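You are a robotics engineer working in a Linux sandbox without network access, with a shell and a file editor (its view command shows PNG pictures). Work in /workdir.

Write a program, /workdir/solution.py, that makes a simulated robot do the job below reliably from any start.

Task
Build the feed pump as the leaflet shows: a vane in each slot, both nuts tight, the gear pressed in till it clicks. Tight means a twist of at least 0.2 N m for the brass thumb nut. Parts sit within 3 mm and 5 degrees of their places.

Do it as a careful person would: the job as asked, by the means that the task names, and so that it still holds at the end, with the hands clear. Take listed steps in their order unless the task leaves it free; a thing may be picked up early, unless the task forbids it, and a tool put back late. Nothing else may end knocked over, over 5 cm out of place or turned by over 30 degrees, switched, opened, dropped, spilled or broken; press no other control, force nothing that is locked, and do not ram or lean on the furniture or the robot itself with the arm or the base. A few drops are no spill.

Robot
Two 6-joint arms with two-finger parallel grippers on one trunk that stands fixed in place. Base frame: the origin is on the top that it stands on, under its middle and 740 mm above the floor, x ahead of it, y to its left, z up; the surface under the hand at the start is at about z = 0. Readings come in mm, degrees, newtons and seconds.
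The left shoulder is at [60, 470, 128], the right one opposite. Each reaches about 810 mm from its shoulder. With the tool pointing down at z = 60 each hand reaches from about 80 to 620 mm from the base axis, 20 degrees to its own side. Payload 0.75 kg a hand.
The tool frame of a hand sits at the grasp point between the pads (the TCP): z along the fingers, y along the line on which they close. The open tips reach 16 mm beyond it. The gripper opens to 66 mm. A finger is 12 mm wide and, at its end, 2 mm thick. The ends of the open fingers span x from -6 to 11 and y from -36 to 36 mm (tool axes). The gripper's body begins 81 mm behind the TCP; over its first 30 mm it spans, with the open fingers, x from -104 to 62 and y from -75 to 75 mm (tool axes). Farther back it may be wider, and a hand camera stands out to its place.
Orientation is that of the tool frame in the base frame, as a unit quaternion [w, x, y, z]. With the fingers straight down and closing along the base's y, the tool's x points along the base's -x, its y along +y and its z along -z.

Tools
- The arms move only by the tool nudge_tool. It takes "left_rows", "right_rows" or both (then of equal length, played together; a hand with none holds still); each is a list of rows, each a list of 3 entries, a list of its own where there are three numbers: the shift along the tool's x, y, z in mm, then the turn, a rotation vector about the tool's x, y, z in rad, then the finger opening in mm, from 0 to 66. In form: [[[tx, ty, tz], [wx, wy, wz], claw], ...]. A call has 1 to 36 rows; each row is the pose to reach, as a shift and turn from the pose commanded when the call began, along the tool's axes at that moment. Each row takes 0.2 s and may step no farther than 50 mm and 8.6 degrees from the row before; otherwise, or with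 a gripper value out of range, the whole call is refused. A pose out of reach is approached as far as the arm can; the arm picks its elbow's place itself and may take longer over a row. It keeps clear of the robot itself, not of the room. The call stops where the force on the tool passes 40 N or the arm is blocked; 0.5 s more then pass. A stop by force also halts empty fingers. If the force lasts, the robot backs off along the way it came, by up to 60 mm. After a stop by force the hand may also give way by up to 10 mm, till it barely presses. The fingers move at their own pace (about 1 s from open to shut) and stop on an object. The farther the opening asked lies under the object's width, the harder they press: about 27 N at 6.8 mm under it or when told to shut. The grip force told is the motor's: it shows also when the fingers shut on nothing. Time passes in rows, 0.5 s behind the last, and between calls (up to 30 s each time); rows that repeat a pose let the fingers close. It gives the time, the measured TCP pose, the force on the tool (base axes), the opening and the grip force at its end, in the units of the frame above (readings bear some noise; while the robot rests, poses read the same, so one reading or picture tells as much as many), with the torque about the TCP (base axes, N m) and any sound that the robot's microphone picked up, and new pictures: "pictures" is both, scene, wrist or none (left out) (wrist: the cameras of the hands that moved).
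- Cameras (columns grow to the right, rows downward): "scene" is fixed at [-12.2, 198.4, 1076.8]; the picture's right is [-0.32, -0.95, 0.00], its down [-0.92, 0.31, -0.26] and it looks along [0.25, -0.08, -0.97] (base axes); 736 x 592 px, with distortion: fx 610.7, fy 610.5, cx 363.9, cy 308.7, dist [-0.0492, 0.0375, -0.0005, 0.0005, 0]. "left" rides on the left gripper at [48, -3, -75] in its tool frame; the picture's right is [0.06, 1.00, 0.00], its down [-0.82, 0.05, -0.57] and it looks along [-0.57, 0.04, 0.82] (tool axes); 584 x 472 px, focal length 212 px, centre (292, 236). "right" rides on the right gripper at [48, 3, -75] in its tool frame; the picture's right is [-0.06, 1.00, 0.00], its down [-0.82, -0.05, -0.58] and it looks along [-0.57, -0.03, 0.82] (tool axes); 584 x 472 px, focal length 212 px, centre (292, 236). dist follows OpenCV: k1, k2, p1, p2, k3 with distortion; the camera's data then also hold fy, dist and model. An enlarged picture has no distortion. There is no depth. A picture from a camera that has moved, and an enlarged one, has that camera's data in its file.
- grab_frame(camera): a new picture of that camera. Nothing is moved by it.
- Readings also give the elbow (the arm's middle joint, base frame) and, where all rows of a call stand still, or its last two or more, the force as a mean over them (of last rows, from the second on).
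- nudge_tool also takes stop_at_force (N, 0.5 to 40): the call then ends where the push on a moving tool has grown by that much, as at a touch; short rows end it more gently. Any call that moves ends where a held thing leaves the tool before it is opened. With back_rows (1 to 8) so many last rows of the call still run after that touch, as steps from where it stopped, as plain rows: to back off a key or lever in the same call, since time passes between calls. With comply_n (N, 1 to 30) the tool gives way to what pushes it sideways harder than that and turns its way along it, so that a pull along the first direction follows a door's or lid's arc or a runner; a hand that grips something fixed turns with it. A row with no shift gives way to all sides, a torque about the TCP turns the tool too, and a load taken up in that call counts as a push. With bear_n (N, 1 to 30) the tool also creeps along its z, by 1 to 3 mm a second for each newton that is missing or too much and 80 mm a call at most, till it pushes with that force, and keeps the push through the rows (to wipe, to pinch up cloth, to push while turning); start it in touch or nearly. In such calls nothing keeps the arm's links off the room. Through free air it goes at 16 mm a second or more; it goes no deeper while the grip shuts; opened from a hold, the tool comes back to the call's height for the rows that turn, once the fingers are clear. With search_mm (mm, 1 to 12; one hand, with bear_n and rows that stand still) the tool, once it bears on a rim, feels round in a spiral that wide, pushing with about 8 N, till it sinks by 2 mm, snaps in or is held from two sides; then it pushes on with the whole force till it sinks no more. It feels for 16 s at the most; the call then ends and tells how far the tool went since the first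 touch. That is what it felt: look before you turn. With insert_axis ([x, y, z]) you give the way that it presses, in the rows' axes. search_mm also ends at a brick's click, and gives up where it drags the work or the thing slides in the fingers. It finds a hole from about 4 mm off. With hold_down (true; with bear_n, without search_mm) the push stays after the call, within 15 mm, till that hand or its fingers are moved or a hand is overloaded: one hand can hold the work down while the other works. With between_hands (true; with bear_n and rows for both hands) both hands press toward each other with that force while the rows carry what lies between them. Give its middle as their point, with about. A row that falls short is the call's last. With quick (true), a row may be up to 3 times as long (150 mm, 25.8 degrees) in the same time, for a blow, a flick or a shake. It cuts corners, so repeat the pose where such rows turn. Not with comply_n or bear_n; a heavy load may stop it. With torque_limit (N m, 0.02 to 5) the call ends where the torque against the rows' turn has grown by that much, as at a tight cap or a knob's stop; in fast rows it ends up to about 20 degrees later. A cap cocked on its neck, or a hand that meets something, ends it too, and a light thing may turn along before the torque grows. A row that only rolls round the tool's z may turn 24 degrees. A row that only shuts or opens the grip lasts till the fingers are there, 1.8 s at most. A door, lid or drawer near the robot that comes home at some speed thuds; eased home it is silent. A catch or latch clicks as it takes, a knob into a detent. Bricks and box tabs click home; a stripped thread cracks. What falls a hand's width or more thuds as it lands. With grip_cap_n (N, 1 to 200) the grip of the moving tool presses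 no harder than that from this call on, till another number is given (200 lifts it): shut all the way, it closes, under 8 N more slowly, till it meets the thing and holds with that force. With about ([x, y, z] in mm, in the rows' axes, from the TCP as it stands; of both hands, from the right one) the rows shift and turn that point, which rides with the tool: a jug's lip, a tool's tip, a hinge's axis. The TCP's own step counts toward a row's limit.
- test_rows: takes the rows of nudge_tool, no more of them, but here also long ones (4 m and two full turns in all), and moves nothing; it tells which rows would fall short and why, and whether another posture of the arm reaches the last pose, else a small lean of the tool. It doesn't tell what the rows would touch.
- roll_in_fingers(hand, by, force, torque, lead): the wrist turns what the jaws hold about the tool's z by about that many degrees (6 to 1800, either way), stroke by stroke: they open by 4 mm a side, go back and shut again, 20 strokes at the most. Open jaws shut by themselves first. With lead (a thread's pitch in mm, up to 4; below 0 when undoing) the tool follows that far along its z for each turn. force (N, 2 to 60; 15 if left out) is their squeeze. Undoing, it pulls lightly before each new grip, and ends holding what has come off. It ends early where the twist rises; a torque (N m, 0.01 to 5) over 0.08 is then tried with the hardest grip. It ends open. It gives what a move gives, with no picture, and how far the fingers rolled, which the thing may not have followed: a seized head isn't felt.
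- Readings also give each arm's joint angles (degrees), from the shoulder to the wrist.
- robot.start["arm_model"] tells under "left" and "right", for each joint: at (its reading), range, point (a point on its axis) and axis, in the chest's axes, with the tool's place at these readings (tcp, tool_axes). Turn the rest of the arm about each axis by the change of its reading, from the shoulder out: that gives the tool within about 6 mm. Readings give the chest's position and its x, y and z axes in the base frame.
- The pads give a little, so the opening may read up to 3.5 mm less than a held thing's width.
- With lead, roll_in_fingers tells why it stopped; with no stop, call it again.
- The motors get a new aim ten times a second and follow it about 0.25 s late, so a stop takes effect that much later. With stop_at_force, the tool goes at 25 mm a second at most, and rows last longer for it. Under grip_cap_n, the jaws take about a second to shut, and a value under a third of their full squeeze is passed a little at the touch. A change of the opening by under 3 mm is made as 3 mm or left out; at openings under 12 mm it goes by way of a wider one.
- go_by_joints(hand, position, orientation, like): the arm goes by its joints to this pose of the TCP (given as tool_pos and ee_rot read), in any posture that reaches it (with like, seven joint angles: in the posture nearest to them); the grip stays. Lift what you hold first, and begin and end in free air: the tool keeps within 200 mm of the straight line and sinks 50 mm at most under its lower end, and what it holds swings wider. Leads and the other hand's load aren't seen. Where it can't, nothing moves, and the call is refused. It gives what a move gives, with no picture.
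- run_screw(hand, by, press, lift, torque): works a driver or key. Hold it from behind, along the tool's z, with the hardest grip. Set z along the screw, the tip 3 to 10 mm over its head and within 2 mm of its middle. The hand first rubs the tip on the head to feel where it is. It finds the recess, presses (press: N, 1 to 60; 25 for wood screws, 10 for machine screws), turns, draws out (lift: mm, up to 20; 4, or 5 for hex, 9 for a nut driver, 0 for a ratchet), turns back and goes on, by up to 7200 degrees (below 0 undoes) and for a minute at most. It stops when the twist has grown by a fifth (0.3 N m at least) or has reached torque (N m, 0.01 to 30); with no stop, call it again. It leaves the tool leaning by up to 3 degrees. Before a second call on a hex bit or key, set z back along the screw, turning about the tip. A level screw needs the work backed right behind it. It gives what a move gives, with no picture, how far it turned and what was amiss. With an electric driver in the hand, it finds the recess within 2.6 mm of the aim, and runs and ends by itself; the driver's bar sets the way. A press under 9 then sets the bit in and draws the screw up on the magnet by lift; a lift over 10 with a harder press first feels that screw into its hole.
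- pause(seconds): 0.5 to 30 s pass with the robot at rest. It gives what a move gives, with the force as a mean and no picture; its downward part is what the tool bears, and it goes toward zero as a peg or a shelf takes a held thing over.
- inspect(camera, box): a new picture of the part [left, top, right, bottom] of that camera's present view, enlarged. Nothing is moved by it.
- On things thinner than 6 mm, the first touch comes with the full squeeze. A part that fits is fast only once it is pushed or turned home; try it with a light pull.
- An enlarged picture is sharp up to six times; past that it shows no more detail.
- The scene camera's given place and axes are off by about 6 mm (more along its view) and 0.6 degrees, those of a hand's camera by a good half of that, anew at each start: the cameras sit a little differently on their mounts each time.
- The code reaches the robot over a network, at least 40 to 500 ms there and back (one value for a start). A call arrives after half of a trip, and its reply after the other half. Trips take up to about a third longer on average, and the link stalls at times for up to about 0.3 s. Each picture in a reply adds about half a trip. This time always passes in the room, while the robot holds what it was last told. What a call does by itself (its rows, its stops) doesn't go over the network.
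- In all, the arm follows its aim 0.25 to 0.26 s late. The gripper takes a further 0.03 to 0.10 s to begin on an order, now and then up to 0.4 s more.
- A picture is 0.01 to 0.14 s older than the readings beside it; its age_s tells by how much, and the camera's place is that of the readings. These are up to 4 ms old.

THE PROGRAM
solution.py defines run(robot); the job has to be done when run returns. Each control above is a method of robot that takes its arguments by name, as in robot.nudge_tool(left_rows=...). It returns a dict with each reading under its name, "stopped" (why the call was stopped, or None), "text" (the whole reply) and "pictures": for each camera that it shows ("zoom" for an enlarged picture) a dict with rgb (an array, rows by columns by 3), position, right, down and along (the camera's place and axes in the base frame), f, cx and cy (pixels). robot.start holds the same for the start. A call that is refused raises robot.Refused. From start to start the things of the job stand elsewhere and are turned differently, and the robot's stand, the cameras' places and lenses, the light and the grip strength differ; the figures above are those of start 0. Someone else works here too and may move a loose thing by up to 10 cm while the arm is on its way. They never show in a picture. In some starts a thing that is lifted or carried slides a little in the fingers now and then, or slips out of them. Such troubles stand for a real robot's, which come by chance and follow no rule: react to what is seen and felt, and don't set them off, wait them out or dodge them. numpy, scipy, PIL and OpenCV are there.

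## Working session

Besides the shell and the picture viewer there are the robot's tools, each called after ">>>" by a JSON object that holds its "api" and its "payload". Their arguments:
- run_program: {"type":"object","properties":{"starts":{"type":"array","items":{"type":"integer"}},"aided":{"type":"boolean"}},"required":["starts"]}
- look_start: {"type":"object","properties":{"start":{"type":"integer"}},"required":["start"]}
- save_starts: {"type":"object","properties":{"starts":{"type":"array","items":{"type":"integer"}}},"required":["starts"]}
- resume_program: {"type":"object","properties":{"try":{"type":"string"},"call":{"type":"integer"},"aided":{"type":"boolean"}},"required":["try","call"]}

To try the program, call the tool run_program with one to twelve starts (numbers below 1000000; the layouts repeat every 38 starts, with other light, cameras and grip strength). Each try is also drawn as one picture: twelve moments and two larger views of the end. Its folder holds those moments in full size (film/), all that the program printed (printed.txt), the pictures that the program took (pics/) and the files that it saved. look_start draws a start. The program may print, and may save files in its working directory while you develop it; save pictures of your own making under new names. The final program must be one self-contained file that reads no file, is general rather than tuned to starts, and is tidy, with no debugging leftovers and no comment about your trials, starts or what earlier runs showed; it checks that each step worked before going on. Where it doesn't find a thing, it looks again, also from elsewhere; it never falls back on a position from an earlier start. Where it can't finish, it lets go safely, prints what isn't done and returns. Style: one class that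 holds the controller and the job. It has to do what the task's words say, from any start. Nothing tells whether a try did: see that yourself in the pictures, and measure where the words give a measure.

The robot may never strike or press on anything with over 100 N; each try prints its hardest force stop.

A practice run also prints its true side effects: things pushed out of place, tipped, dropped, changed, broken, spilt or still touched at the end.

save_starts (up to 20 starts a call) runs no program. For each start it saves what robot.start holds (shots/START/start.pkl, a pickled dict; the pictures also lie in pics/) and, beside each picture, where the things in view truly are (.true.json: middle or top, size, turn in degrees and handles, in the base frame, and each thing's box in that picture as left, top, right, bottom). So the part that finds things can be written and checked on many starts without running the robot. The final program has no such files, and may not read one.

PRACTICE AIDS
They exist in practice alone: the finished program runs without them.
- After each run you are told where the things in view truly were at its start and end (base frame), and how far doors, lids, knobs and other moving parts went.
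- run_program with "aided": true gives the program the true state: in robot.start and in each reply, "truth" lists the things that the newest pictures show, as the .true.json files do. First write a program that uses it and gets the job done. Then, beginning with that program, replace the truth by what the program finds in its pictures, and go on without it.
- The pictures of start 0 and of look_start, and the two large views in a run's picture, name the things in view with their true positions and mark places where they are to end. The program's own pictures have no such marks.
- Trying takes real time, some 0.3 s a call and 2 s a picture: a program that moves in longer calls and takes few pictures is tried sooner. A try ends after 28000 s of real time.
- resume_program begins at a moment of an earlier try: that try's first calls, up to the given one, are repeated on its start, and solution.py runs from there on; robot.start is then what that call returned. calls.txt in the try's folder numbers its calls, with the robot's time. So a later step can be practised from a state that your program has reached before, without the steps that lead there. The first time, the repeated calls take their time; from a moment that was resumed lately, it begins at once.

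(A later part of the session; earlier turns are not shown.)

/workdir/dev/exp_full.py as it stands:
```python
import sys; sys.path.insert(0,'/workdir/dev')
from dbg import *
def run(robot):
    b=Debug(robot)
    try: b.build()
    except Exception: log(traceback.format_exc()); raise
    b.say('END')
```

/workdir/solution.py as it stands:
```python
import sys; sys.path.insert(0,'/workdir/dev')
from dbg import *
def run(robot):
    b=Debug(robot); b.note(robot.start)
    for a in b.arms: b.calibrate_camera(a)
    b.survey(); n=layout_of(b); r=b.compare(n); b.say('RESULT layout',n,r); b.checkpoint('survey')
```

```bash
cd /workdir; cp dev/exp_full.py solution.py; OMP_NUM_THREADS=1 python dev/t_plan.py
```

```text
0 6s P:l0+0 L:l0+0 R:r0>(102,-68)l0+1 V:l0+1 V:l0+1 V:l0+1 V:l5/-20°+3 C:l0+1 N:l0+0 N:l2/-10°+1 G:l1/10°+1
1 9s P:l0+0 L:l0+0 R:l0+1 V:l0+1 V:l0+1 V:r0>(198,16)l0+1 V:l23/20°+3 C:l1+0 N:l0+0 N:l0+0 G:l0+0
2 10s P:l0+0 L:l0+0 R:l0+1 V:l0+1 V:r2/20°+3 V:r0>(186,4)l0+1 V:r12/-38°>(138,4)l1+1 C:l0+0 N:l0+0 N:r0>(162,16)l0+0 G:r2/20°+2
3 7s P:l0+0 L:l0+0 R:l0+1 V:l0+1 V:l0+1 V:l1/10°+2 V:l4/-20°+3 C:l0+1 N:l0+0 N:r0>(162,28)l0+0 G:l1/10°+1
4 7s P:l1+0 L:l0+0 R:l0+1 V:l0+1 V:l0+1 V:l2/20°+3 V:r3/-20°>(210,16)l0+1 C:l1+0 N:l0+0 N:l0+0 G:r0>(210,16)l0+0
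5 8s P:l1+0 L:l0+0 R:l0+1 V:l0+1 V:l0+1 V:r0>(174,-20)l0+1 V:r4/-38°>(126,-104)l0+1 C:l0+0 N:l0+0 N:l2/-20°+2 G:l0+0
6 5s P:l1+0 L:l2+0 R:r2/20°+3 V:l0+1 V:l0+1 V:l0+1 V:l3/10°+2 C:l0+1 N:l0+0 N:l0+0 G:l0+0
7 5s P:l1+0 L:l0+0 R:r0+1 V:r0+1 V:r0+1 V:l1/10°+2 V:r2/20°+3 C:l1+0 N:l0+0 N:r0+0 G:r0+0
8 5s P:l1/10°+1 L:l0+1 R:r0+1 V:l0+1 V:r0+1 V:r0+1 V:r0+1 C:l1+1 N:r0+0 N:r0+0 G:r0+0
9 4s P:l0+0 L:l0+0 R:l2/20°+3 V:l0+1 V:l0+1 V:l0+1 V:l0+1 C:l1+0 N:l0+0 N:l2/-20°+2 G:l0+0
10 5s P:l1+0 L:l0+0 R:r0+1 V:r0+1 V:r0+1 V:r0+1 V:r2/-10°+2 C:l1+0 N:r0+0 N:r1/10°+1 G:l0+0
11 5s P:l0+0 L:l0+0 R:r1+1 V:r0+1 V:r0+1 V:r0+2 V:r1/10°+2 C:l0+2 N:l0+0 N:l2/-20°+2 G:r0+1
12 6s P:l0+0 L:l0+0 R:r0+1 V:r0+1 V:l0+1 V:r0+1 V:l1+1 C:l1+0 N:l0+0 N:r0>(174,-8)l0+0 G:r0+0
13 7s P:l0+1 L:l0+0 R:r0>(126,28)l0+1 V:l1/10°+2 V:l1/10°+2 V:l2/20°+3 V:r0>(150,28)l0+1 C:l1+0 N:l0+0 N:l2/20°+2 G:l1+0
14 6s P:l1/10°+1 L:l0+0 R:l0+1 V:l0+1 V:l0+1 V:l0+1 V:r0>(150,28)l0+1 C:l0+0 N:l0+0 N:l1/10°+1 G:l0+0
15 9s P:l0+1 L:l0+0 R:l0+1 V:l0+1 V:l0+1 V:l0+1 V:l0+1 C:l1/10°+2 N:l0+0 N:r0>(210,16)l0+0 G:r0>(210,16)l0+0
16 7s P:l0+0 L:l0+0 R:l3+1 V:l0+1 V:l0+1 V:l0+1 V:l1/10°+2 C:l1+0 N:l2/20°+2 N:r2/-20°>(102,28)l2/-10°+1 G:l0+0
17 5s P:l1+0 L:l0+0 R:l0+1 V:l0+1 V:l0+1 V:r0+1 V:l0+1 C:l0+0 N:r0+0 N:l2/-20°+2 G:l0+0
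18 5s P:l0+1 L:l0+0 R:r0+1 V:r0+1 V:l0+1 V:l0+1 V:r2/-10°+2 C:l0+0 N:l0+0 N:r0+0 G:r0+0
19 6s P:l1+0 L:l0+0 R:r0+1 V:l0+1 V:l0+1 V:r2/20°+3 V:- C:l0+0 N:r0+0 N:r0>(210,-8)l0+0 G:r1/10°+1
20 7s P:l1+0 L:l0+0 R:r0+1 V:r0+1 V:l0+1 V:r0+1 V:r1/10°+2 C:l0+0 N:l0+0 N:r0>(138,-44)l0+0 G:r0+0
21 5s P:l0+1 L:l0+0 R:l0+1 V:l0+1 V:l2/-10°+2 V:l2/20°+3 V:l39+1 C:l0+1 N:l0+0 N:l0+0 G:l0+0
22 9s P:l1+0 L:l0+0 R:l0+1 V:l0+1 V:l0+1 V:l1/10°+2 V:r0>(198,16)l0+1 C:l0+1 N:l0+0 N:r0>(246,4)l0+0 G:r0>(246,4)l0+0
23 5s P:l0+0 L:l0+0 R:r2/20°+3 V:l0+1 V:l0+1 V:l1/10°+2 V:l1/10°+2 C:l1+1 N:l0+0 N:l1/10°+1 G:l0+0
24 7s P:l1+0 L:l0+0 R:r0>(102,76)l1+1 V:l0+1 V:l0+1 V:l0+1 V:r2/-20°+4 C:l1+0 N:l0+0 N:r1/10°>(210,16)l0+0 G:l1/-10°+1
25 10s P:l0+1 L:l0+0 R:l0+1 V:l0+1 V:l0+1 V:l0+1 V:r0>(126,28)l1+1 C:l0+1 N:r0>(126,28)l0+0 N:r0>(126,28)l0+0 G:l2/20°+2
26 6s P:l0+1 L:l0+0 R:l0+1 V:l0+1 V:l1+1 V:r2/20°+3 V:r0>(138,28)l0+1 C:l0+0 N:l0+0 N:l3/20°+2 G:l0+0
27 4s P:l0+0 L:l0+0 R:r0+1 V:r0+1 V:r0+1 V:- V:- C:l1+0 N:l0+0 N:l2/-10°+1 G:r0+0
28 7s P:l1+0 L:l0+0 R:l1/10°+2 V:l0+1 V:l0+1 V:l2/-20°+3 V:r8/-20°>(234,4)l0+1 C:l0+0 N:l2/20°+2 N:l2/-20°+2 G:l0+0
29 8s P:l0+0 L:l1+0 R:l0+1 V:l0+1 V:l0+1 V:l0+1 V:l2/20°+3 C:l0+0 N:l1/10°+1 N:r0>(246,4)l0+0 G:r0>(246,4)l0+0
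30 6s P:l0+0 L:l0+0 R:r0+1 V:l0+1 V:l0+1 V:l0+1 V:l0+1 C:l0+0 N:r0+0 N:r1>(174,16)l0+0 G:l1/10°+1
31 10s P:l0+1 L:l0+0 R:r0>(186,-44)l0+1 V:l0+1 V:l1/10°+2 V:l1/10°+2 V:r0>(186,16)l0+1 C:l0+1 N:r0>(186,16)l0+0 N:r0>(186,16)l0+0 G:l1/-10°+1
32 9s P:l0+0 L:l0+0 R:l0+1 V:l0+1 V:l0+1 V:l0+1 V:l0+1 C:l0+0 N:l0+0 N:r1/-10°>(102,28)l2/-10°+1 G:r0>(114,28)l0+0
33 4s P:l0+1 L:l0+0 R:r0+1 V:r0+1 V:r0+1 V:r0+1 V:r0+1 C:l0+1 N:r0+0 N:r0+0 G:l0+0
34 11s P:l1+0 L:l0+0 R:l0+1 V:l0+1 V:l0+1 V:r1>(222,4)l0+1 V:l20/-20°+3 C:l0+0 N:l0+0 N:r0>(210,16)l0+0 G:l0+0
35 11s P:l0+1 L:l0+0 R:r0>(186,-44)l0+1 V:l0+1 V:l0+1 V:l2/-10°+2 V:l29+1 C:l0+0 N:l0+0 N:r1/-10°>(210,16)l0+0 G:r0>(210,16)l0+0
36 6s P:l0+0 L:l0+0 R:r2/20°+3 V:l0+1 V:l0+1 V:l0+1 V:r0>(210,16)l0+1 C:l3/20°+2 N:l0+0 N:l0+1 G:l0+0
37 6s P:l0+0 L:l0+0 R:l0+1 V:l0+1 V:l1/10°+2 V:r2/-20°+3 V:r0>(186,4)l0+1 C:l0+1 N:l0+0 N:l0+0 G:r2/20°+2
```

>>> {"api": "run_program", "payload": {"starts": [48]}}

```text
start 48: the program ran to its end; ended at 1854 s after 805 calls; force stops 0; side effects: none; picture: runs/028_start48/film.png
truly, at the start (base frame, mm): feed pump block middle [287.0, -30.0, 41.0], turned 106.0 degrees; bronze wear plate middle [402.0, 172.0, 15.0], turned -91.0 degrees; pump liner middle [295.0, 170.0, 10.0], turned -67.0 degrees; pump rotor middle [126.0, -33.0, 20.0], turned 148.0 degrees; pump vane middle [422.0, -230.0, 10.0], turned 6.0 degrees; pump vane middle [399.0, -57.0, 10.0], turned 156.0 degrees; pump vane middle [206.0, -134.0, 10.0], turned 146.0 degrees; pump vane middle [164.0, -270.0, 10.0], turned -82.0 degrees; pump cover middle [67.0, 182.0, 5.0], turned -26.0 degrees; brass thumb nut middle [203.0, 115.0, 8.0], turned -18.0 degrees; brass thumb nut middle [281.0, -415.0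, 8.0], turned -19.0 degrees; drive gear middle [417.0, 52.0, 21.0], turned 69.0 degrees; shaft rack middle [370.0, -250.0, 13.0], turned -90.0 degrees; vane rack middle [290.0, -250.0, 6.0], turned -90.0 degrees; plate rest middle [402.0, 172.0, 6.0], turned -91.0 degrees; leaflet middle [603.0, -48.0, 133.0], turned -103.0 degrees
truly, at the end (base frame, mm): feed pump block middle [294.0, -42.0, 41.0], turned 100.0 degrees; bronze wear plate middle [293.0, -42.0, 35.0], turned 100.0 degrees; pump liner middle [293.0, -42.0, 47.0], turned -80.0 degrees; pump vane middle [279.0, -48.0, 47.0], turned -171.0 degrees; pump vane middle [309.0, -43.0, 47.0], turned -171.0 degrees; pump cover middle [294.0, -41.0, 62.0], turned 100.0 degrees; brass thumb nut middle [287.0, -5.0, 74.0], turned -49.0 degrees; brass thumb nut middle [300.0, -78.0, 74.0], turned -53.0 degrees; drive gear middle [294.0, -45.0, 64.0], turned 66.0 degrees; vane rack middle [290.0, -250.0, 6.0], turned -90.0 degrees; shaft rack middle [370.0, -250.0, 13.0], turned -90.0 degrees; scrap tray middle [275.0, -665.0, 13.0], turned -90.0 degrees
Trying again: the rotor does not go in
Trying again: the block is not where it was
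The pump is built.
```

```bash
cd /workdir; grep -v "finds\|ident\|enter\|CHECKP" runs/028_start48/log.txt | cut -c1-170 | sed -n '3,150p'
```

```text
[23 t34 r23] sight l block True #17 score 0.70 seen 0.75 inn [-2.3  -3.59 -0.43 -0.16  0.29 -0.03] at [285.3 -32.2  -0.  105.5]
[41 t62 r40] sight r block True #31 score 0.77 seen 0.98 inn [ 4.89  1.23 -4.66  0.68  0.45 -1.  ] at [287.8 -32.9  -0.1 105.9]
[43 t66 r43] sight r block True #33 score 0.76 seen 1.00 inn [-4.54 -0.8  -2.    0.15  0.31 -0.12] at [285.  -31.4  -0.1 105.5]
[46 t70 r46] RESULT layout 10 err 3.6 7.4 
[46 t70 r46] STEP fit_part plate
[46 t70 r46] PLAN plate left cost 1.0 pick 1.0 lean 0 open 66 from [400. 172.  12.] direct 0.1s
[49 t82 r51] sight l block True #36 score 0.72 seen 1.00 inn [-0.88  0.2   2.7  -0.14  0.12  0.04] at [284.9 -31.5  -0.1 105.4]
[51 t88 r54] sight l block True #37 score 0.62 seen 1.00 inn [-0.83  0.63 -0.5   0.12  0.35  0.16] at [284.8 -31.2  -0.1 105.5]
[53 t94 r57] sight l block True #38 score 0.71 seen 1.00 inn [-0.44  0.6  -0.14  0.13  0.13  0.04] at [284.8 -31.2  -0.1 105.5]
[55 t100 r60] sight l block True #39 score 0.57 seen 1.00 inn [-0.15 -0.4  -0.24 -0.19  0.03  0.11] at [284.7 -31.1  -0.1 105.5]
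[58 t112 r65] sight l plate True #40 score 0.72 seen 1.00 inn [-0.17 -0.2   0.15  0.26  0.66  0.06] at [399.9 172.   12.1 -91.2]
[60 t115 r67] sight l plate True #41 score 0.78 seen 1.00 inn [ 0.01  0.6  -0.43  0.19  0.58 -0.03] at [400.5 171.9  12.1 -91.3]
[60 t115 r67] settle True 0 [-0.06  0.08 -1.61] -> [-0.06  0.08 -1.61  0.1   0.25  0.02]
[63 t122 r69] settle True 2 [ 0.92  0.22 -1.07] -> [ 0.71  0.37  0.84  0.3   0.14 -0.06]
[64 t123 r70] closed 55.8
[67 t133 r77] sight l block True #42 score 0.70 seen 0.50 inn [-0.42  0.61  0.07  0.09  0.09 -0.07] at [285.2 -31.   -0.1 105.4]
[69 t137 r80] held plate True #43 score 0.74/0.74 seen 0.94 change [ 0.24  0.02  0.33 -0.42  0.03  0.01] w 55.8
[70 t137 r81] sight l block True #44 score 0.86 seen 0.24 inn [-0.19 -0.16 -1.69  0.35 -0.11 -0.21] at [285.6 -31.1  -0.1 105.3]
[72 t140 r82] sight l block True #45 score 0.80 seen 0.28 inn [-0.08  0.61 -0.56  0.06  0.03 -0.12] at [285.5 -31.1  -0.1 105.3]
[76 t147 r86] settle True 4 [ 0.16 -1.55  1.09] -> [ 0.2   0.03  0.23  0.05  0.15 -0.04]
[76 t147 r86]    lag [ 0.1  0.3 -3.3] [1.6, -1.6, -2.0]
[77 t149 r88]    lag [-0.1  0.5  3.4] [2.3, -5.3, -1.7]
[78 t151 r89]    lag [-0.3  0.   4.9] [-1.7, 2.9, -3.3]
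[79 t153 r90]    lag [-0.6  0.6  1.5] [0.2, -0.6, -1.8]
[80 t154 r91]    lag [-0.6  0.4  1.8] [1.7, -4.2, -0.6]
[81 t156 r92]    lag [-0.3 -0.   1. ] [-0.1, -0.4, -2.0]
[86 t162 r96] sight l block True #46 score 0.67 seen 0.88 inn [ 0.15  0.24  0.49  0.02  0.04 -0.  ] at [285.4 -31.   -0.1 105.3]
[87 t162 r96] sight l plate True #47 score 0.78 seen 0.76 inn [ 0.1   0.15  1.08 -0.04  0.48  0.06] at [ 0.1 -0.1 32.1  0.1]
[87 t162 r96] seated plate True
[87 t162 r96] STEP fit_part liner
[87 t162 r96] PLAN liner left cost 0.0 pick 0.0 lean 0 open 66 from [294. 170.  -0.] direct 0.1s
[89 t167 r99] sight l liner True #48 score 0.61 seen 1.00 inn [ 0.71 -0.69 -1.16 -0.87 -0.6  -0.38] at [293.6 170.2  -0.1 113. ]
[91 t170 r100] sight l liner True #49 score 0.66 seen 1.00 inn [ 0.07  0.02  0.37  0.56 -0.25  0.26] at [293.6 170.   -0.1 113.2]
[91 t170 r100] settle True 0 [-0.08 -0.01 -0.95] -> [-0.08 -0.01 -0.95  0.28  0.19 -0.11]
[92 t174 r101] settle True 0 [-0.16  0.25 -0.48] -> [-0.16  0.25 -0.48  0.16  0.08  0.19]
[93 t176 r102] closed 55.8
[96 t182 r107] sight l block True #50 score 0.69 seen 0.43 inn [ 0.42  0.3  -0.39  0.13  0.03 -0.02] at [285.3 -31.   -0.1 105.3]
[98 t185 r109] held liner True #51 score 0.64/0.64 seen 0.88 change [ 0.05 -0.03 -0.15 -0.05  0.16 -0.08] w 55.8
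[99 t185 r110] sight l block True #52 score 0.79 seen 0.41 inn [-0.36  0.09  0.14  0.07  0.02 -0.04] at [285.3 -31.   -0.1 105.3]
[101 t188 r112] sight l block True #53 score 0.72 seen 0.27 inn [-0.2   0.41 -0.32  0.16 -0.12 -0.28] at [285.4 -31.   -0.  105.3]
[107 t199 r118] settle False 6 [ 0.44 -0.83  7.02] -> [ 0.57 -1.21 -1.13 -0.37 -0.24 -0.1 ]
[107 t199 r118]    lag [ 0.4 -0.9 -4.6] [-1.6, 5.9, -5.6]
[108 t201 r120]    lag [ 0.3 -0.8 -5.4] [1.3, -1.4, -2.8]
[111 t204 r123] held liner True #54 score 0.62/0.62 seen 0.88 change [-0.01 -0.    0.01 -0.   -0.02  0.  ] w 55.8
[112 t204 r124] sight l block True #55 score 0.77 seen 0.44 inn [-0.01  0.2  -0.37  0.12  0.05  0.04] at [285.4 -30.9  -0.  105.4]
[114 t207 r125] sight l block True #56 score 0.74 seen 0.38 inn [ 0.31  1.05 -2.73  0.74 -0.23 -0.02] at [285.5 -30.9  -0.  105.4]
[115 t209 r126] settle True 1 [ 0.1  -0.33  4.26] -> [ 0.23  0.32 -1.03 -0.18 -0.17 -0.  ]
[115 t209 r126]    lag [ 0.1  0.6 -4.6] [1.7, -5.9, -3.5]
[116 t211 r128]    lag [ 0.2 -0.8 -8.4] [-1.5, 6.1, -5.6]
[119 t215 r131] held liner True #57 score 0.63/0.64 seen 0.88 change [ 0.02  0.   -0.02  0.    0.03 -0.  ] w 55.8
[120 t215 r131] sight l block True #58 score 0.81 seen 0.44 inn [-0.25 -0.2   0.45 -0.05  0.18 -0.  ] at [285.5 -31.   -0.  105.4]
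[122 t218 r133] sight l block True #59 score 0.79 seen 0.33 inn [-0.24  0.17  0.17  0.09  0.07 -0.06] at [285.4 -31.   -0.  105.4]
[128 t228 r139] settle False 6 [ 0.92 -0.48  0.81] -> [ 0.33 -0.33 -6.02  0.11 -0.21 -0.09]
[128 t228 r139]    lag [ 0.2 -0.1 -9.6] [-1.4, 0.5, -5.7]
[129 t230 r140]    lag [  0.8  -0.6 -10.8] [-3.7, 6.7, -5.8]
[132 t234 r143] held liner True #60 score 0.64/0.64 seen 0.88 change [-0.01 -0.02  0.02  0.04 -0.05 -0.01] w 55.8
[133 t234 r144] sight l block True #61 score 0.70 seen 0.55 inn [ 0.69  0.22  0.71  0.04 -0.06 -0.  ] at [285.9 -30.9  -0.  105.4]
[135 t237 r146] sight l block True #62 score 0.77 seen 0.39 inn [-0.66 -0.32 -0.14  0.02  0.06  0.02] at [285.7 -31.   -0.  105.4]
[141 t247 r151] settle False 6 [ 0.22 -1.33 -2.99] -> [-0.42  0.85 -1.7   0.34 -0.29  0.17]
[141 t247 r151]    lag [-0.5  1.  -5.2] [1.3, -3.8, -2.8]
[142 t249 r153]    lag [ 0.3  0.1 -7.2] [-2.7, 6.7, -6.3]
[145 t253 r156] held liner True #63 score 0.63/0.63 seen 0.88 change [-0.01  0.01 -0.01 -0.01  0.02  0.01] w 55.8
[146 t253 r156] sight l block True #64 score 0.75 seen 0.45 inn [-0.36  0.23 -0.01  0.02  0.06 -0.08] at [285.5 -30.8  -0.  105.4]
[148 t256 r158] sight l block True #65 score 0.76 seen 0.37 inn [-0.12 -0.26  0.57 -0.13  0.09  0.07] at [285.5 -30.8  -0.  105.4]
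[154 t266 r164] settle False 6 [-0.21  2.09 -5.01] -> [ 0.45 -0.33  8.84 -0.35 -0.09 -0.18]
[154 t266 r164]    lag [ 0.3 -0.1  5.3] [3.0, -7.9, -3.4]
[155 t268 r166]    lag [ 0.5 -0.4  1.5] [0.9, 1.0, -7.2]
[156 t269 r167]    lag [ 0.7  0.5 -0.2] [-0.5, 2.3, -5.2]
[157 t271 r168]    lag [-0.2  1.2 -0.9] [0.6, -1.6, -4.5]
[158 t273 r169]    lag [-0.3  0.4  0.1] [-0.8, 0.6, -5.1]
[159 t275 r171]    lag [-0.2  0.6 -1.9] [1.8, -2.1, -4.0]
[164 t281 r175] sight l block True #66 score 0.70 seen 0.83 inn [ 0.09 -0.4  -0.   -0.21 -0.01  0.08] at [285.5 -30.9  -0.  105.4]
[165 t281 r176] sight l liner True #67 score 0.63 seen 0.76 inn [ 0.62 -0.54 -0.61 -0.32 -0.49  0.58] at [-0.5 -0.3 37.   0.5]
[165 t281 r176] seated liner True
[165 t281 r176] STEP fit_part rotor
[165 t281 r176] PLAN rotor right cost 1.2 pick 0.3 lean 0 open 57 from [123. -34.   0.] direct 0.2s
[168 t295 r182] sight r block True #68 score 0.72 seen 0.80 inn [-0.8   0.58  1.85  0.37  0.09 -0.1 ] at [285.4 -30.9  -0.  105.4]
[170 t301 r184] sight r block True #69 score 0.55 seen 0.79 inn [-1.68  0.24  0.34  0.36  0.46 -0.34] at [285.3 -31.   -0.  105.4]
[172 t307 r188] sight r block True #70 score 0.70 seen 0.77 inn [-0.22  0.06  0.55  0.11  0.07 -0.03] at [285.3 -31.   -0.  105.4]
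[174 t313 r190] sight r block True #71 score 0.69 seen 0.74 inn [-0.76 -0.03  0.   -0.07  0.38 -0.11] at [285.2 -30.9  -0.  105.4]
[176 t318 r193] sight r rotor True #72 score 0.76 seen 1.00 inn [ 0.69 -0.15  0.03  0.38  0.26  0.01] at [123.3 -33.9   0.   58.1]
[178 t321 r194] sight r rotor True #73 score 0.74 seen 1.00 inn [ 0.3  -0.19  0.03 -0.22 -0.66 -0.15] at [123.2 -33.8   0.   58. ]
[179 t323 r195] settle True 1 [ 0.25 -1.97 -1.85] -> [-0.01  0.85 -1.18  0.63 -0.01 -0.03]
[181 t328 r197] settle True 1 [-0.47 -0.75 -0.37] -> [-0.17 -0.03  0.52 -0.07  0.12 -0.04]
[182 t330 r198] closed 41.1
[185 t336 r202] sight r block True #74 score 0.77 seen 0.49 inn [-0.35  0.33 -0.22  0.06  0.36 -0.08] at [285.5 -30.7  -0.  105.4]
[187 t339 r204] held rotor True #75 score 0.69/0.73 seen 0.88 change [-0.46 -0.03  0.19  0.07 -0.48 -0.09] w 41.1
[188 t339 r205] sight r block True #76 score 0.63 seen 0.53 inn [-0.79  0.19  0.1  -0.01  0.05  0.13] at [285.4 -30.7  -0.  105.4]
[190 t342 r207] sight r block True #77 score 0.63 seen 0.55 inn [-0.56 -0.99 -0.36 -0.12  0.11  0.03] at [285.2 -30.9  -0.1 105.3]
[196 t352 r212] settle False 6 [1.54 3.57 2.67] -> [-0.78  0.36  1.29 -0.06 -0.14  0.05]
[196 t352 r212]    lag [-1.   0.  -2.2] [1.4, 2.6, -2.0]
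[197 t354 r215]    lag [-0.9 -0.1 -4.6] [1.5, 2.1, -0.4]
[200 t358 r218] held rotor True #78 score 0.71/0.71 seen 0.88 change [ 1.41  0.1  -1.12 -0.14  1.27  0.5 ] w 41.1
[201 t358 r219] sight r block True #79 score 0.68 seen 0.54 inn [ 0.18 -0.05 -0.46 -0.1   0.16 -0.02] at [285.4 -30.8  -0.1 105.3]
[203 t361 r221] sight r block True #80 score 0.64 seen 0.55 inn [ 0.2   0.61 -0.2   0.09  0.08  0.03] at [285.5 -30.8  -0.  105.3]
[208 t369 r225] settle True 5 [-0.53 -0.85  0.88] -> [-0.21 -0.16 -0.39  0.21 -0.07 -0.09]
[208 t369 r225]    lag [-0.4 -0.6 -3.9] [0.2, 0.0, -2.8]
[209 t371 r227]    lag [ 0.8  0.7 -5.2] [-1.2, -0.9, -2.6]
[212 t375 r230] held rotor True #81 score 0.71/0.74 seen 0.88 change [-0.74 -0.73  0.6   1.05 -0.73 -0.16] w 41.1
[213 t375 r231] sight r block True #82 score 0.66 seen 0.55 inn [-0.79 -0.63 -0.18 -0.18  0.32  0.04] at [285.2 -31.1  -0.  105.3]
[215 t378 r232] sight r block True #83 score 0.64 seen 0.56 inn [-0.04  0.17 -0.12 -0.05  0.16  0.03] at [285.3 -31.   -0.  105.3]
[217 t381 r234] settle True 2 [-0.08 -0.91 -3.73] -> [ 0.19 -0.14  0.96  0.01  0.13  0.07]
[217 t381 r234]    lag [ 0.1 -0.5 -2.5] [0.9, 2.4, -2.2]
[218 t383 r237]    lag [-0.3 -0.6 -4.5] [2.9, 5.6, -1.5]
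[221 t387 r241] held rotor True #84 score 0.74/0.74 seen 0.88 change [ 0.44  0.7  -0.53 -1.    0.26  0.07] w 41.1
[222 t387 r242] sight r block True #85 score 0.66 seen 0.56 inn [-0.28 -0.18 -0.08 -0.01  0.09 -0.1 ] at [285.2 -31.1  -0.  105.2]
[224 t390 r243] sight r block True #86 score 0.67 seen 0.54 inn [-0.38 -0.19 -0.17 -0.08  0.06 -0.02] at [285.  -31.1  -0.  105.2]
[229 t399 r248] settle True 5 [ 0.09  0.54 -2.68] -> [-0.12 -0.25  1.    0.07 -0.14 -0.02]
[229 t399 r248]    lag [-0.4 -0.6 -2.5] [-0.8, 1.8, -2.9]
[230 t400 r250]    lag [ 0.1 -0.1 -5.9] [0.1, -1.3, 1.5]
[233 t404 r254] held rotor True #87 score 0.73/0.73 seen 0.88 change [ 0.06  0.03  0.03 -0.03  0.12 -0.09] w 41.1
[234 t404 r255] sight r block True #88 score 0.66 seen 0.56 inn [ 0.38  0.15 -0.18 -0.02  0.03  0.04] at [285.4 -31.   -0.  105.2]
[236 t407 r257] sight r block True #89 score 0.65 seen 0.55 inn [-0.26  0.36  0.14  0.04  0.08  0.03] at [285.3 -30.9  -0.  105.2]
[242 t417 r262] settle False 6 [ 0.56  1.04 -2.95] -> [-0.47 -0.5   0.31 -0.17  0.25  0.02]
[242 t417 r262]    lag [-0.5 -0.8 -3.2] [0.7, 1.6, -1.0]
[243 t419 r265]    lag [ 0.2 -0.3 -5.3] [0.0, 2.0, 3.4]
[246 t423 r270] held rotor True #90 score 0.71/0.74 seen 0.88 change [-1.43 -0.05  0.92 -0.05 -1.42 -0.26] w 41.1
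[247 t423 r271] sight r block True #91 score 0.63 seen 0.62 inn [ 0.28 -0.24  0.23  0.14 -0.34 -0.12] at [285.2 -31.3  -0.  105.1]
[249 t426 r274] sight r block True #92 score 0.67 seen 0.61 inn [ 0.33  0.3  -0.07  0.08  0.07  0.08] at [285.4 -31.2  -0.  105.2]
[253 t433 r279] settle True 4 [ 0.29  1.06 -3.62] -> [-0.16 -0.05 -0.88 -0.02 -0.08  0.01]
[253 t433 r279]    lag [-0.4 -0.4 -4.4] [-1.2, -0.7, -2.4]
[254 t435 r282]    lag [-0.6  0.1 -6. ] [-1.9, -3.5, -2.2]
[257 t438 r286] held rotor True #93 score 0.73/0.73 seen 0.88 change [ 1.44 -0.01 -0.95  0.13  1.41  0.34] w 41.1
[258 t438 r288] sight r block True #94 score 0.64 seen 0.53 inn [ 0.11  0.12 -0.2  -0.01  0.1   0.07] at [285.6 -31.1  -0.  105.2]
[260 t441 r290] sight r block True #95 score 0.64 seen 0.53 inn [-0.28  0.03 -0.19 -0.06  0.05  0.06] at [285.6 -31.1  -0.  105.2]
[266 t451 r297] settle False 6 [-0.43 -0.99  0.76] -> [ 0.67 -0.53  0.   -0.04 -0.09  0.17]
[266 t451 r297]    lag [ 0.4 -0.9 -3.5] [0.1, 0.0, -1.9]
[267 t453 r300]    lag [ 2.  -0.7 -7.1] [0.3, -0.5, -0.9]
[268 t455 r301] TROUBLE RuntimeError('the rotor does not go in')
[271 t462 r308] held rotor True #96 score 0.77/0.78 seen 0.89 change [-1.45 -0.2   1.11  0.27 -1.35 -0.42] w 41.1
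[272 t465 r310] settle True 0 [ 0.04 -2.24 -1.3 ] -> [ 0.04 -2.24 -1.3  -0.47  0.02 -0.  ]
[273 t467 r312]    lag [ 0.  -0.2 -0.5] [0.1, 0.7, -2.8]
[274 t469 r313]    lag [ 0.5 -1.  -2.8] [0.0, 0.3, -2.5]
[275 t471 r314]    lag [-0.5 -2.  -2.8] [0.7, 1.0, -1.6]
[276 t472 r316]    lag [-0.5 -2.  -2.1] [0.8, 0.7, -1.4]
[277 t474 r318]    lag [-0.5 -2.2 -4.5] [0.5, -2.2, 0.4]
[284 t484 r328] PLAN rotor right cost 0.9 pick 0.0 lean 0 open 57 from [127. -66.  -0.] direct 0.2s
[286 t490 r330] sight r rotor True #99 score 0.77 seen 1.00 inn [-0.47 -0.85  0.05 -0.21  0.36  0.05] at [126.4 -66.4  -0.   44.7]
[288 t493 r333] sight r rotor True #100 score 0.79 seen 1.00 inn [-0.37  1.24  0.02  0.34  0.51  0.09] at [126.5 -66.1  -0.   44.7]
[289 t495 r334] settle True 1 [ 0.82 -1.59  0.13] -> [-0.56 -0.53  0.3  -0.4  -0.12 -0.04]
[291 t499 r337] settle True 1 [ 0.06  0.46 -1.05] -> [-0.06  0.17 -0.84 -0.09  0.1  -0.05]
[292 t501 r338] closed 41.1
[295 t508 r342] sight r block True #101 score 0.74 seen 0.56 inn [-0.96 -0.1   0.05  0.    0.45 -0.09] at [285.6 -31.   -0.  105.2]
[297 t510 r345] held rotor True #102 score 0.73/0.73 seen 0.88 change [ 0.73  0.31 -0.61 -0.47  0.5   0.4 ] w 41.1
[298 t510 r346] sight r block True #103 score 0.64 seen 0.52 inn [-0.5  -0.44 -0.56 -0.08  0.14  0.08] at [285.4 -31.1  -0.  105.2]
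[300 t514 r348] sight r block True #104 score 0.65 seen 0.52 inn [-0.08  0.72  0.21 -0.08  0.15  0.27] at [285.6 -31.   -0.  105.3]
[303 t519 r352] settle True 3 [-0.84  1.28  0.39] -> [ 0.21  0.23  0.15  0.06 -0.11 -0.06]
[303 t519 r352]    lag [-0.  -0.2 -3.4] [0.3, -0.9, -2.8]
```

View /workdir/runs/028_start48/film.png

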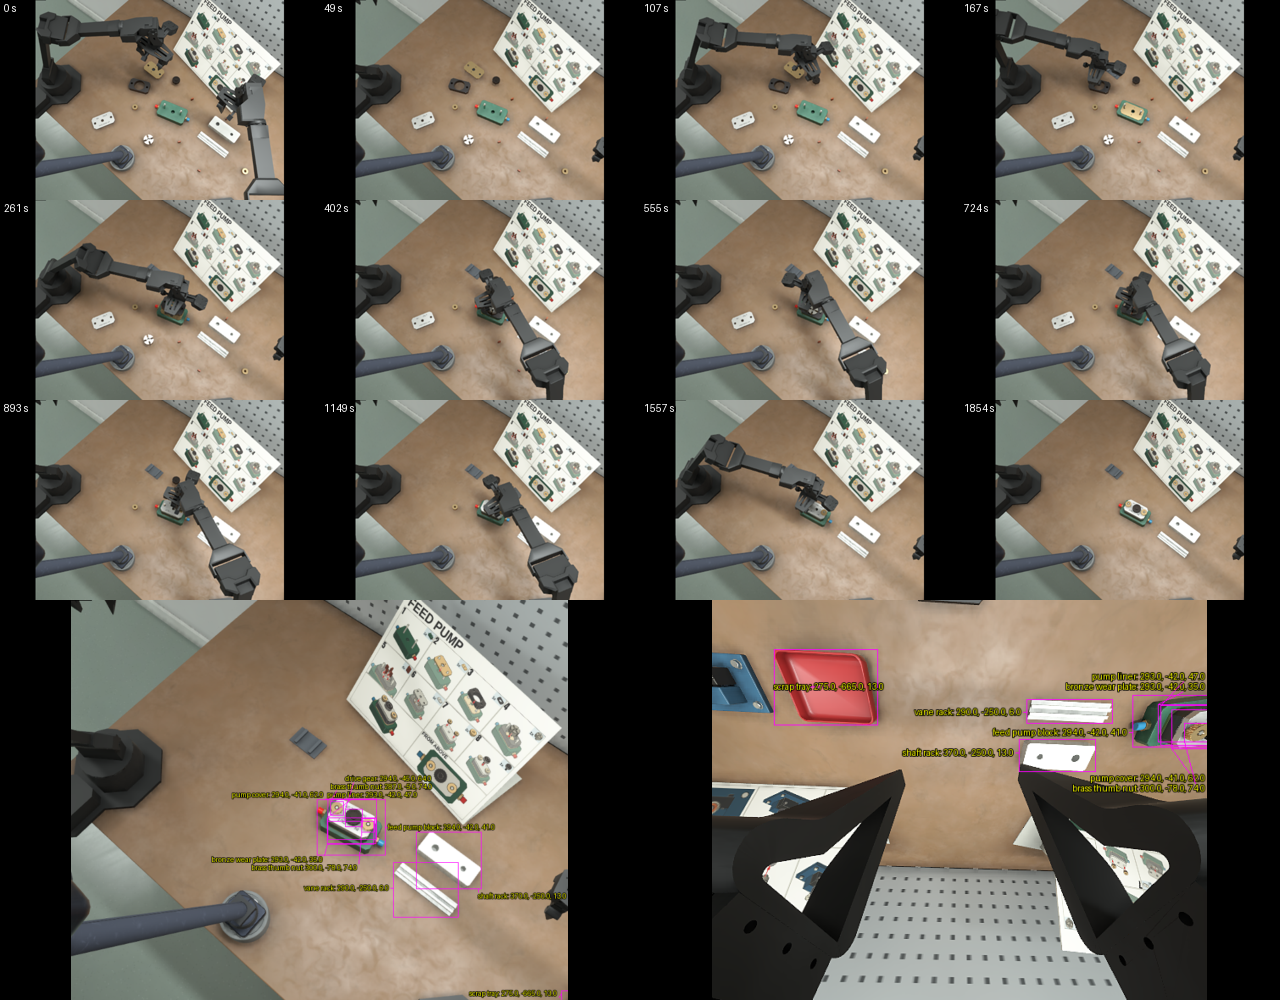

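```bash
cd /workdir; grep -v "finds\|ident\|enter\|CHECKP" runs/028_start48/log.txt | sed -n '150,500p' | grep -v "sight . block True" | cut -c1-150 | sed 's/ r[0-9]*\]/]/' | awk '/lag/{printf "%s", " L" $0 ~ /x/ ? "" : ""} {print}' | grep -v "settle True" | tail -n +8 | head -170 | cut -c1-135
```

```text
[313 t534] sight r vane True #107 score 0.81 seen 1.00 inn [-0.84 -1.63 -0.04 -0.7   0.94 -0.62] at [ 158.9 -272.7    0.    98.7]
[315 t537] sight r vane True #108 score 0.84 seen 1.00 inn [-0.47  0.07 -1.45 -0.37  0.31 -0.66] at [ 159.  -272.3   -0.    98.5]
[321 t548] closed 3.7
[326 t557] held vane True #110 score 0.88 seen 0.43 change [-0.43  0.13  1.28  0.05  0.11  0.3 ] w 3.7
[327 t557] sight r rotor True #111 score 0.71 seen 0.93 inn [-0.2   0.35  2.    0.83  0.37  0.06] at [ -2.9   0.2  17.1 -89.6]
[329 t560] sight r rotor True #112 score 0.78 seen 0.92 inn [-0.02 -0.39  1.68 -0.28  0.08  0.1 ] at [ -2.9   0.2  17.1 -89.6]
[335 t570] settle False 6 [-1.13 -1.73  0.57] -> [ 1.14  0.72  1.26 -0.31 -0.03 -0.02]
[335 t570]    lag [ 1.   0.5 -2.2] [-0.4, 1.6, -0.5]
[336 t572]    lag [ 1.2  0.8 -4.9] [-0.3, -0.7, 0.4]
[339 t576] held vane True #113 score 0.89 seen 0.43 change [ 0.1  -0.08 -0.37  0.32 -0.93 -0.22] w 3.7
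[340 t576] sight r rotor True #114 score 0.79 seen 0.94 inn [-0.79  0.69 -0.95  0.87  1.02  0.34] at [ -2.8   0.2  17.1 -89.4]
[342 t578] sight r rotor True #115 score 0.79 seen 0.91 inn [-0.44  0.09 -0.31 -0.01  0.97 -0.1 ] at [ -2.8   0.1  17.1 -89.5]
[343 t580]    lag [-0.3 -0.7 -3.5] [0.4, -2.0, -0.8]
[344 t582]    lag [ 0.5  0.5 -1.3] [-1.6, -3.5, -0.6]
[345 t584]    lag [ 0.4 -1.2  0. ] [1.3, 1.9, -0.3]
[351 t591] seated vane True
[351 t591] STEP fit_part vane
[351 t591] PLAN vane right cost 1.2 pick 0.3 lean 0 open 21 from [ 202. -135.   -0.] direct 0.4s
[353 t596] sight r vane True #117 score 0.82 seen 1.00 inn [-0.11 -0.39  0.6  -0.16  0.14  2.92] at [ 202.3 -135.3   -0.   145.4]
[355 t599] sight r vane True #118 score 0.90 seen 1.00 inn [ 0.12 -0.36  0.8   0.82  1.29 -0.33] at [ 202.4 -135.5   -0.   145.3]
[360 t608] closed 3.7
[365 t618] held vane True #120 score 0.89 seen 0.45 change [-0.1   0.01 -0.17  0.5  -1.51 -0.4 ] w 3.7
[366 t618] sight r rotor True #121 score 0.88 seen 0.31 inn [ 0.04 -0.63 -0.42 -1.2  -0.16 -0.42] at [ -2.9   0.1  17.1 -89.5]
[368 t620] sight r rotor True #122 score 0.88 seen 0.31 inn [ 0.28 -0.64  0.66 -0.7  -0.22 -0.15] at [ -2.9   0.1  17.2 -89.6]
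[371 t625]    lag [-0.4 -0.3 -3.7] [0.1, -0.3, 0.4]
[372 t627]    lag [ 0.8  1.5 -0.9] [-0.9, -1.3, -1.7]
[373 t629]    lag [-0.2  0.1  0.2] [1.8, 3.4, 0.3]
[379 t636] seated vane True
[379 t636] STEP fit_part vane
[379 t636] PLAN vane right cost 1.2 pick 0.4 lean 0 open 21 from [398. -59.  -0.] direct 0.2s
[381 t643] sight r vane True #124 score 0.84 seen 1.00 inn [-1.21  0.29  3.68 -0.78 -0.89 -0.69] at [397.1 -58.8   0.  154.7]
[383 t647] sight r vane True #125 score 0.89 seen 1.00 inn [-0.07  0.42  0.39 -0.63 -0.69  0.24] at [397.2 -58.4   0.  154.9]
[388 t656] settle False 4 [ 0.55 -0.88 -2.04] -> [-0.73 -0.51 -1.81 -0.17  0.17  0.08]
[389 t658] closed 3.7
[394 t667] held vane True #127 score 0.91 seen 0.44 change [-0.09  0.18 -0.38 -0.71 -1.    0.89] w 3.7
[395 t667] sight r rotor True #128 score 0.77 seen 0.95 inn [ 0.32  0.41  0.19  0.53  0.04 -0.16] at [ -2.8   0.1  17.2 -89.6]
[397 t670] sight r rotor True #129 score 0.81 seen 0.92 inn [ 0.56  0.21 -0.11  0.62 -0.68 -0.06] at [ -2.9   0.1  17.2 -89.6]
[403 t679] settle False 6 [ 0.86  0.74 -2.6 ] -> [ 0.36 -0.51  0.47  0.03  0.24 -0.1 ]
[403 t679]    lag [ 0.2 -0.9 -3.1] [1.0, 2.5, 0.6]
[404 t681]    lag [ 0.8  0.  -0.5] [-0.3, -1.4, -0.4]
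[405 t683]    lag [1.1 0.6 1.2] [-0.1, -1.8, -2.8]
[411 t690] seated vane True
[411 t690] STEP fit_part vane
[411 t690] PLAN vane right cost 2.2 pick 1.3 lean 0 open 21 from [ 419. -233.    0.] direct 0.0s
[413 t698] sight r vane True #131 score 0.75 seen 1.00 inn [-0.13  0.2  -0.46  0.1   0.12  0.86] at [ 418.9 -233.1   -0.     4.5]
[415 t702] sight r vane True #132 score 0.81 seen 1.00 inn [ 0.15  0.14 -0.12 -0.73  1.19  0.58] at [ 419.1 -232.9   -0.     4.8]
[418 t708] closed 3.7
[423 t721] held vane True #134 score 0.76/0.78 seen 0.73 change [ 0.67 -0.06 -1.11  0.95 -3.27 -0.05] w 3.7
[424 t721] sight r rotor True #135 score 0.83 seen 0.28 inn [ 0.03  0.31 -0.4   0.81  0.32 -0.7 ] at [ -2.9   0.   17.2 -89.7]
[426 t724] sight r rotor True #136 score 0.84 seen 0.29 inn [-1.09 -0.12  0.51 -0.14  0.95 -0.22] at [ -2.9   0.1  17.2 -89.7]
[431 t732]    lag [-0.1 -0.4 -4. ] [-0.4, -1.2, -1.8]
[432 t734]    lag [-0.1 -0.8 -9.7] [-0.2, -0.5, 6.0]
[435 t738] held vane True #137 score 0.88 seen 0.37 change [-0.06 -0.01  0.3  -0.89  3.6  -0.09] w 3.7
[436 t738] sight r rotor True #138 score 0.81 seen 0.29 inn [-0.3  -0.27 -0.29  0.21  0.3  -0.41] at [ -3.2   0.2  17.2 -90. ]
[438 t740] sight r rotor True #139 score 0.85 seen 0.26 inn [-0.87  0.12  0.03 -0.28  1.16 -0.38] at [ -3.2   0.2  17.2 -90.1]
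[439 t742]    lag [-0.1 -0.7 -4.6] [0.8, 0.3, 0.3]
[440 t744]    lag [ 0.2 -0.6 -8.9] [-2.0, -3.7, -0.3]
[443 t748] held vane True #140 score 0.86 seen 0.45 change [ 0.02 -0.01 -0.09  1.1  -1.07 -0.16] w 3.7
[444 t748] sight r rotor True #141 score 0.82 seen 0.27 inn [-0.75 -0.1   0.17 -0.06  0.94 -0.15] at [ -3.2   0.3  17.2 -90.2]
[446 t750] sight r rotor True #142 score 0.84 seen 0.29 inn [-0.43  0.06  0.15  0.02  0.67 -0.56] at [ -3.2   0.3  17.2 -90.5]
[447 t752]    lag [-0.5 -0.4 -4. ] [1.1, 0.9, 0.5]
[448 t754]    lag [0.6 0.4 0.1] [1.4, 2.2, -0.7]
[449 t756]    lag [ 0.5  0.1 -0.3] [0.5, -0.7, -0.2]
[455 t763] seated vane True
[455 t763] STEP fit_part cover
[455 t763] PLAN cover left cost 0.8 pick 0.8 lean 0 open 66 from [ 65. 182.   0.] direct 0.1s
[459 t780] sight l cover True #144 score 0.77 seen 1.00 inn [-0.04  0.75 -0.36  0.51  0.59 -0.13] at [ 65.3 182.3   0.  -26.9]
[461 t783] sight l cover True #145 score 0.77 seen 1.00 inn [-0.02 -0.05 -0.2   0.07  0.5   0.06] at [ 65.4 182.3   0.  -26.9]
[465 t791] closed 55.6
[470 t805] held cover True #147 score 0.62/0.62 seen 0.94 change [-0.24  0.02  3.17  0.22 -1.74 -0.03] w 55.6
[479 t818] settle False 6 [ 0.92 -0.21  0.13] -> [ 0.16  0.68  5.09 -0.48 -0.01  0.06]
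[479 t818]    lag [0.1 1.  1.6] [2.5, -3.8, 0.5]
[480 t820]    lag [ 0.5  0.6 -2.9] [-1.2, 3.0, -3.2]
[481 t822]    lag [ 0.2  0.3 -2.6] [-1.8, 4.8, -3.7]
[482 t824]    lag [-0.4 -0.1 -1.6] [1.8, -3.3, 1.1]
[488 t829] sight l cover True #151 score 0.68 seen 0.74 inn [ 0.22  0.01 -0.02 -0.29 -0.01  0.11] at [-0.  -0.2 57.   0.1]
[488 t829] seated cover True
[488 t829] STEP fit_part nut
[489 t832] PLAN nut right cost 0.3 pick 0.0 lean 0 open 42 from [ 275. -418.    0.] direct 2.0s
[492 t845] sight r nut True #152 score 0.83 seen 1.00 inn [-1.35  0.67 -0.36 -0.09  0.06  0.43] at [ 273.9 -417.7    0.     8.5]
[494 t848] sight r nut True #153 score 0.83 seen 1.00 inn [-0.34 -0.01 -0.99 -0.35  0.43 -0.05] at [ 274.1 -417.6    0.    10.3]
[499 t857] closed 24.5
[504 t867] held nut True #155 score 0.79/0.78 seen 0.86 change [ 0.38  0.01  0.56 -0.01  0.97  0.01] w 24.5
[507 t870]    lag [ 0.  -0.3 -4.8] [0.7, 1.1, -0.2]
[508 t872]    lag [ 0.8  0.3 -5.4] [-1.0, -0.2, 1.5]
[511 t876] held nut True #158 score 0.79/0.79 seen 0.87 change [-0.04 -0.01  0.03  0.09 -0.09 -0.01] w 24.5
[516 t882]    lag [-0.4 -0.  -4.5] [-0.5, -0.6, -0.7]
[517 t884]    lag [ 0.2  0.2 -6.6] [0.1, -1.2, 0.2]
[520 t888] held nut True #161 score 0.79/0.79 seen 0.86 change [ 0.03  0.   -0.03 -0.    0.06  0.  ] w 24.5
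[524 t893]    lag [-0.1 -0.5 -4. ] [1.0, -0.3, -0.1]
[525 t895]    lag [ 0.4  0.  -5.6] [0.8, -1.6, 0.1]
[528 t899] held nut True #164 score 0.78/0.78 seen 0.87 change [-0.    0.   -0.01 -0.01 -0.02  0.  ] w 24.5
[532 t904]    lag [-0.3 -0.2 -4.4] [1.1, 0.3, -0.5]
[533 t906]    lag [ 0.8  0.3 -6.2] [-2.4, -2.2, 0.8]
[536 t909] held nut True #167 score 0.79/0.80 seen 0.86 change [-0.02 -0.01  0.03 -0.01 -0.   -0.  ] w 24.5
[544 t920]    lag [-0.2 -0.1 -2.3] [-0.5, -1.2, -1.0]
[545 t922]    lag [ 0.3  0.6 -6.7] [-0.7, -0.9, 6.9]
[548 t926] held nut True #170 score 0.78/0.78 seen 0.87 change [-0.02 -0.01  0.04  0.08  0.05 -0.  ] w 24.5
[557 t938] settle False 6 [ 0.82 -1.77 -3.16] -> [-0.86  0.47  0.19  0.11 -0.06  0.11]
[557 t938]    lag [-1.   0.2 -3.3] [-0.2, -0.4, -0.8]
[558 t940]    lag [-0.2  1.3 -0.8] [-2.4, -2.5, -6.0]
[559 t942]    lag [-0.5  1.  -4. ] [-1.7, -3.0, 0.9]
[565 t948] sight r nut True #174 score 0.83 seen 1.00 inn [-0.95 -1.95  2.22  0.32 -0.48 -0.02] at [-38.4   0.8  74.4 -90. ]
[565 t948] seated nut True
[565 t948] STEP tighten
[568 t952] sight r nut True #176 score 0.83 seen 1.00 inn [-0.73 -0.17  2.59  0.31 -0.21 -0.03] at [-38.4   0.9  74.5 -90. ]
   STOP 574 roll_in_fingers the twist at the wrist rose to the torque asked for
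[579 t1154] sight r nut True #178 score 0.84 seen 1.00 inn [ 0.44 -0.55  1.65  0.37 -0.27  0.11] at [-38.5   0.8  67.  -90. ]
[579 t1154] STEP fit_part nut
[580 t1157] PLAN nut left cost 0.3 pick 0.0 lean 0 open 42 from [202. 117.   0.] direct 1.0s
[583 t1169] sight l nut True #179 score 0.79 seen 1.00 inn [ -0.6   -1.21   3.67   0.06  -0.1  -34.58] at [201.9 115.5   0.  -43.4]
[585 t1172] sight l nut True #180 score 0.84 seen 1.00 inn [ 0.23  1.01  1.92  0.13 -0.1  -0.05] at [201.9 115.9   0.1 -40.1]
[590 t1182] closed 24.7
[595 t1190] held nut True #182 score 0.79/0.79 seen 0.86 change [ 0.05  0.03 -0.05 -0.03  0.45  0.01] w 24.7
[601 t1198]    lag [-0.   0.3 -4. ] [-0.4, 0.5, -1.1]
[602 t1200]    lag [ 0.2 -0.2 -2. ] [-0.6, 3.6, -1.2]
[603 t1202]    lag [-0.2 -0.7 -3.8] [-1.1, 3.7, 2.1]
[609 t1208] sight l nut True #186 score 0.82 seen 1.00 inn [-0.01  0.7   2.13  0.01  0.14 -0.03] at [  37.2    0.    74.4 -150. ]
[609 t1208] seated nut True
[609 t1208] STEP tighten
[612 t1212] sight l nut True #188 score 0.81 seen 1.00 inn [ 0.46 -0.09  1.79 -0.11  0.26 -0.02] at [  37.2   -0.    74.4 -150. ]
   STOP 617 roll_in_fingers the grip shut on nothing
[621 t1264] sight l block False #189 score 0.44 seen 0.64 inn None at [285.1 -31.3  -0.1 104.4]
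[622 t1264] sight l block False #190 score 0.40 seen 0.67 inn None at [285.1 -31.3  -0.1 104.4]
[622 t1264] TROUBLE RuntimeError('the block is not where it was')
[641 t1319] sight l nut False #199 score 0.18 seen 1.00 inn None at [  37.2   -0.    67.  -150. ]
[651 t1337] settle False 6 [ 0.22 -1.44  0.77] -> [ 0.33 -0.48 -1.9   0.26 -0.04 -0.01]
   STOP 654 roll_in_fingers the twist at the wrist rose to the torque asked for
[658 t1561] sight l nut True #201 score 0.86 seen 1.00 inn [-0.11  0.56  1.35  0.18 -0.06  0.01] at [  37.3   -0.    67.  -150. ]
[658 t1561] STEP fit_part gear
[658 t1561] PLAN gear left cost 0.0 pick 0.0 lean 0 open 51 from [416.  52.   0.] direct 0.8s
[660 t1566] sight l gear True #202 score 0.75 seen 1.00 inn [ 0.78 -0.24 -0.16  0.53 -0.02 -5.07] at [416.6  51.5   0.   -6. ]
[662 t1569] sight l gear True #203 score 0.75 seen 1.00 inn [-0.09  0.6   1.02  0.15 -0.13 -9.19] at [416.4  51.9   0.1 -14.6]
[669 t1584] closed 33.8
[674 t1592] held gear True #205 score 0.79/0.79 seen 0.83 change [-0.64  0.29  1.14 -0.48  0.29  0.  ] w 33.8
[683 t1605] settle False 6 [-0.21 -0.86  3.57] -> [ 0.22 -0.5  -3.3   0.07  0.2   0.  ]
[683 t1605]    lag [ 0.3 -0.4 -6.8] [0.4, -1.2, -0.7]
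[684 t1607]    lag [ 0.2 -1.9 -2.7] [0.1, 2.6, -4.0]
[685 t1609]    lag [-0.5 -0.9 -2.6] [3.9, -6.1, 5.6]
[686 t1611]    lag [-0.  -0.4 -1.7] [-2.3, 4.2, -2.7]
[692 t1617] sight l gear True #209 score 0.81 seen 1.00 inn [ 0.23  0.22  0.07 -0.   -0.13  0.01] at [  -2.9   -0.1   43.5 -120. ]
[692 t1617] seated gear True
[692 t1617] STEP press_gear
[696 t1626] closed 0.0
[710 t1653] closed 0.0
[725 t1681] closed 0.0
[742 t1717] closed 0.0
[755 t1745] closed 0.0
[767 t1771] closed 0.0
[780 t1799] closed 0.0
[794 t1826] closed 0.0
   HEARD 802 nudge_tool heard: snap
[805 t1854] END
```

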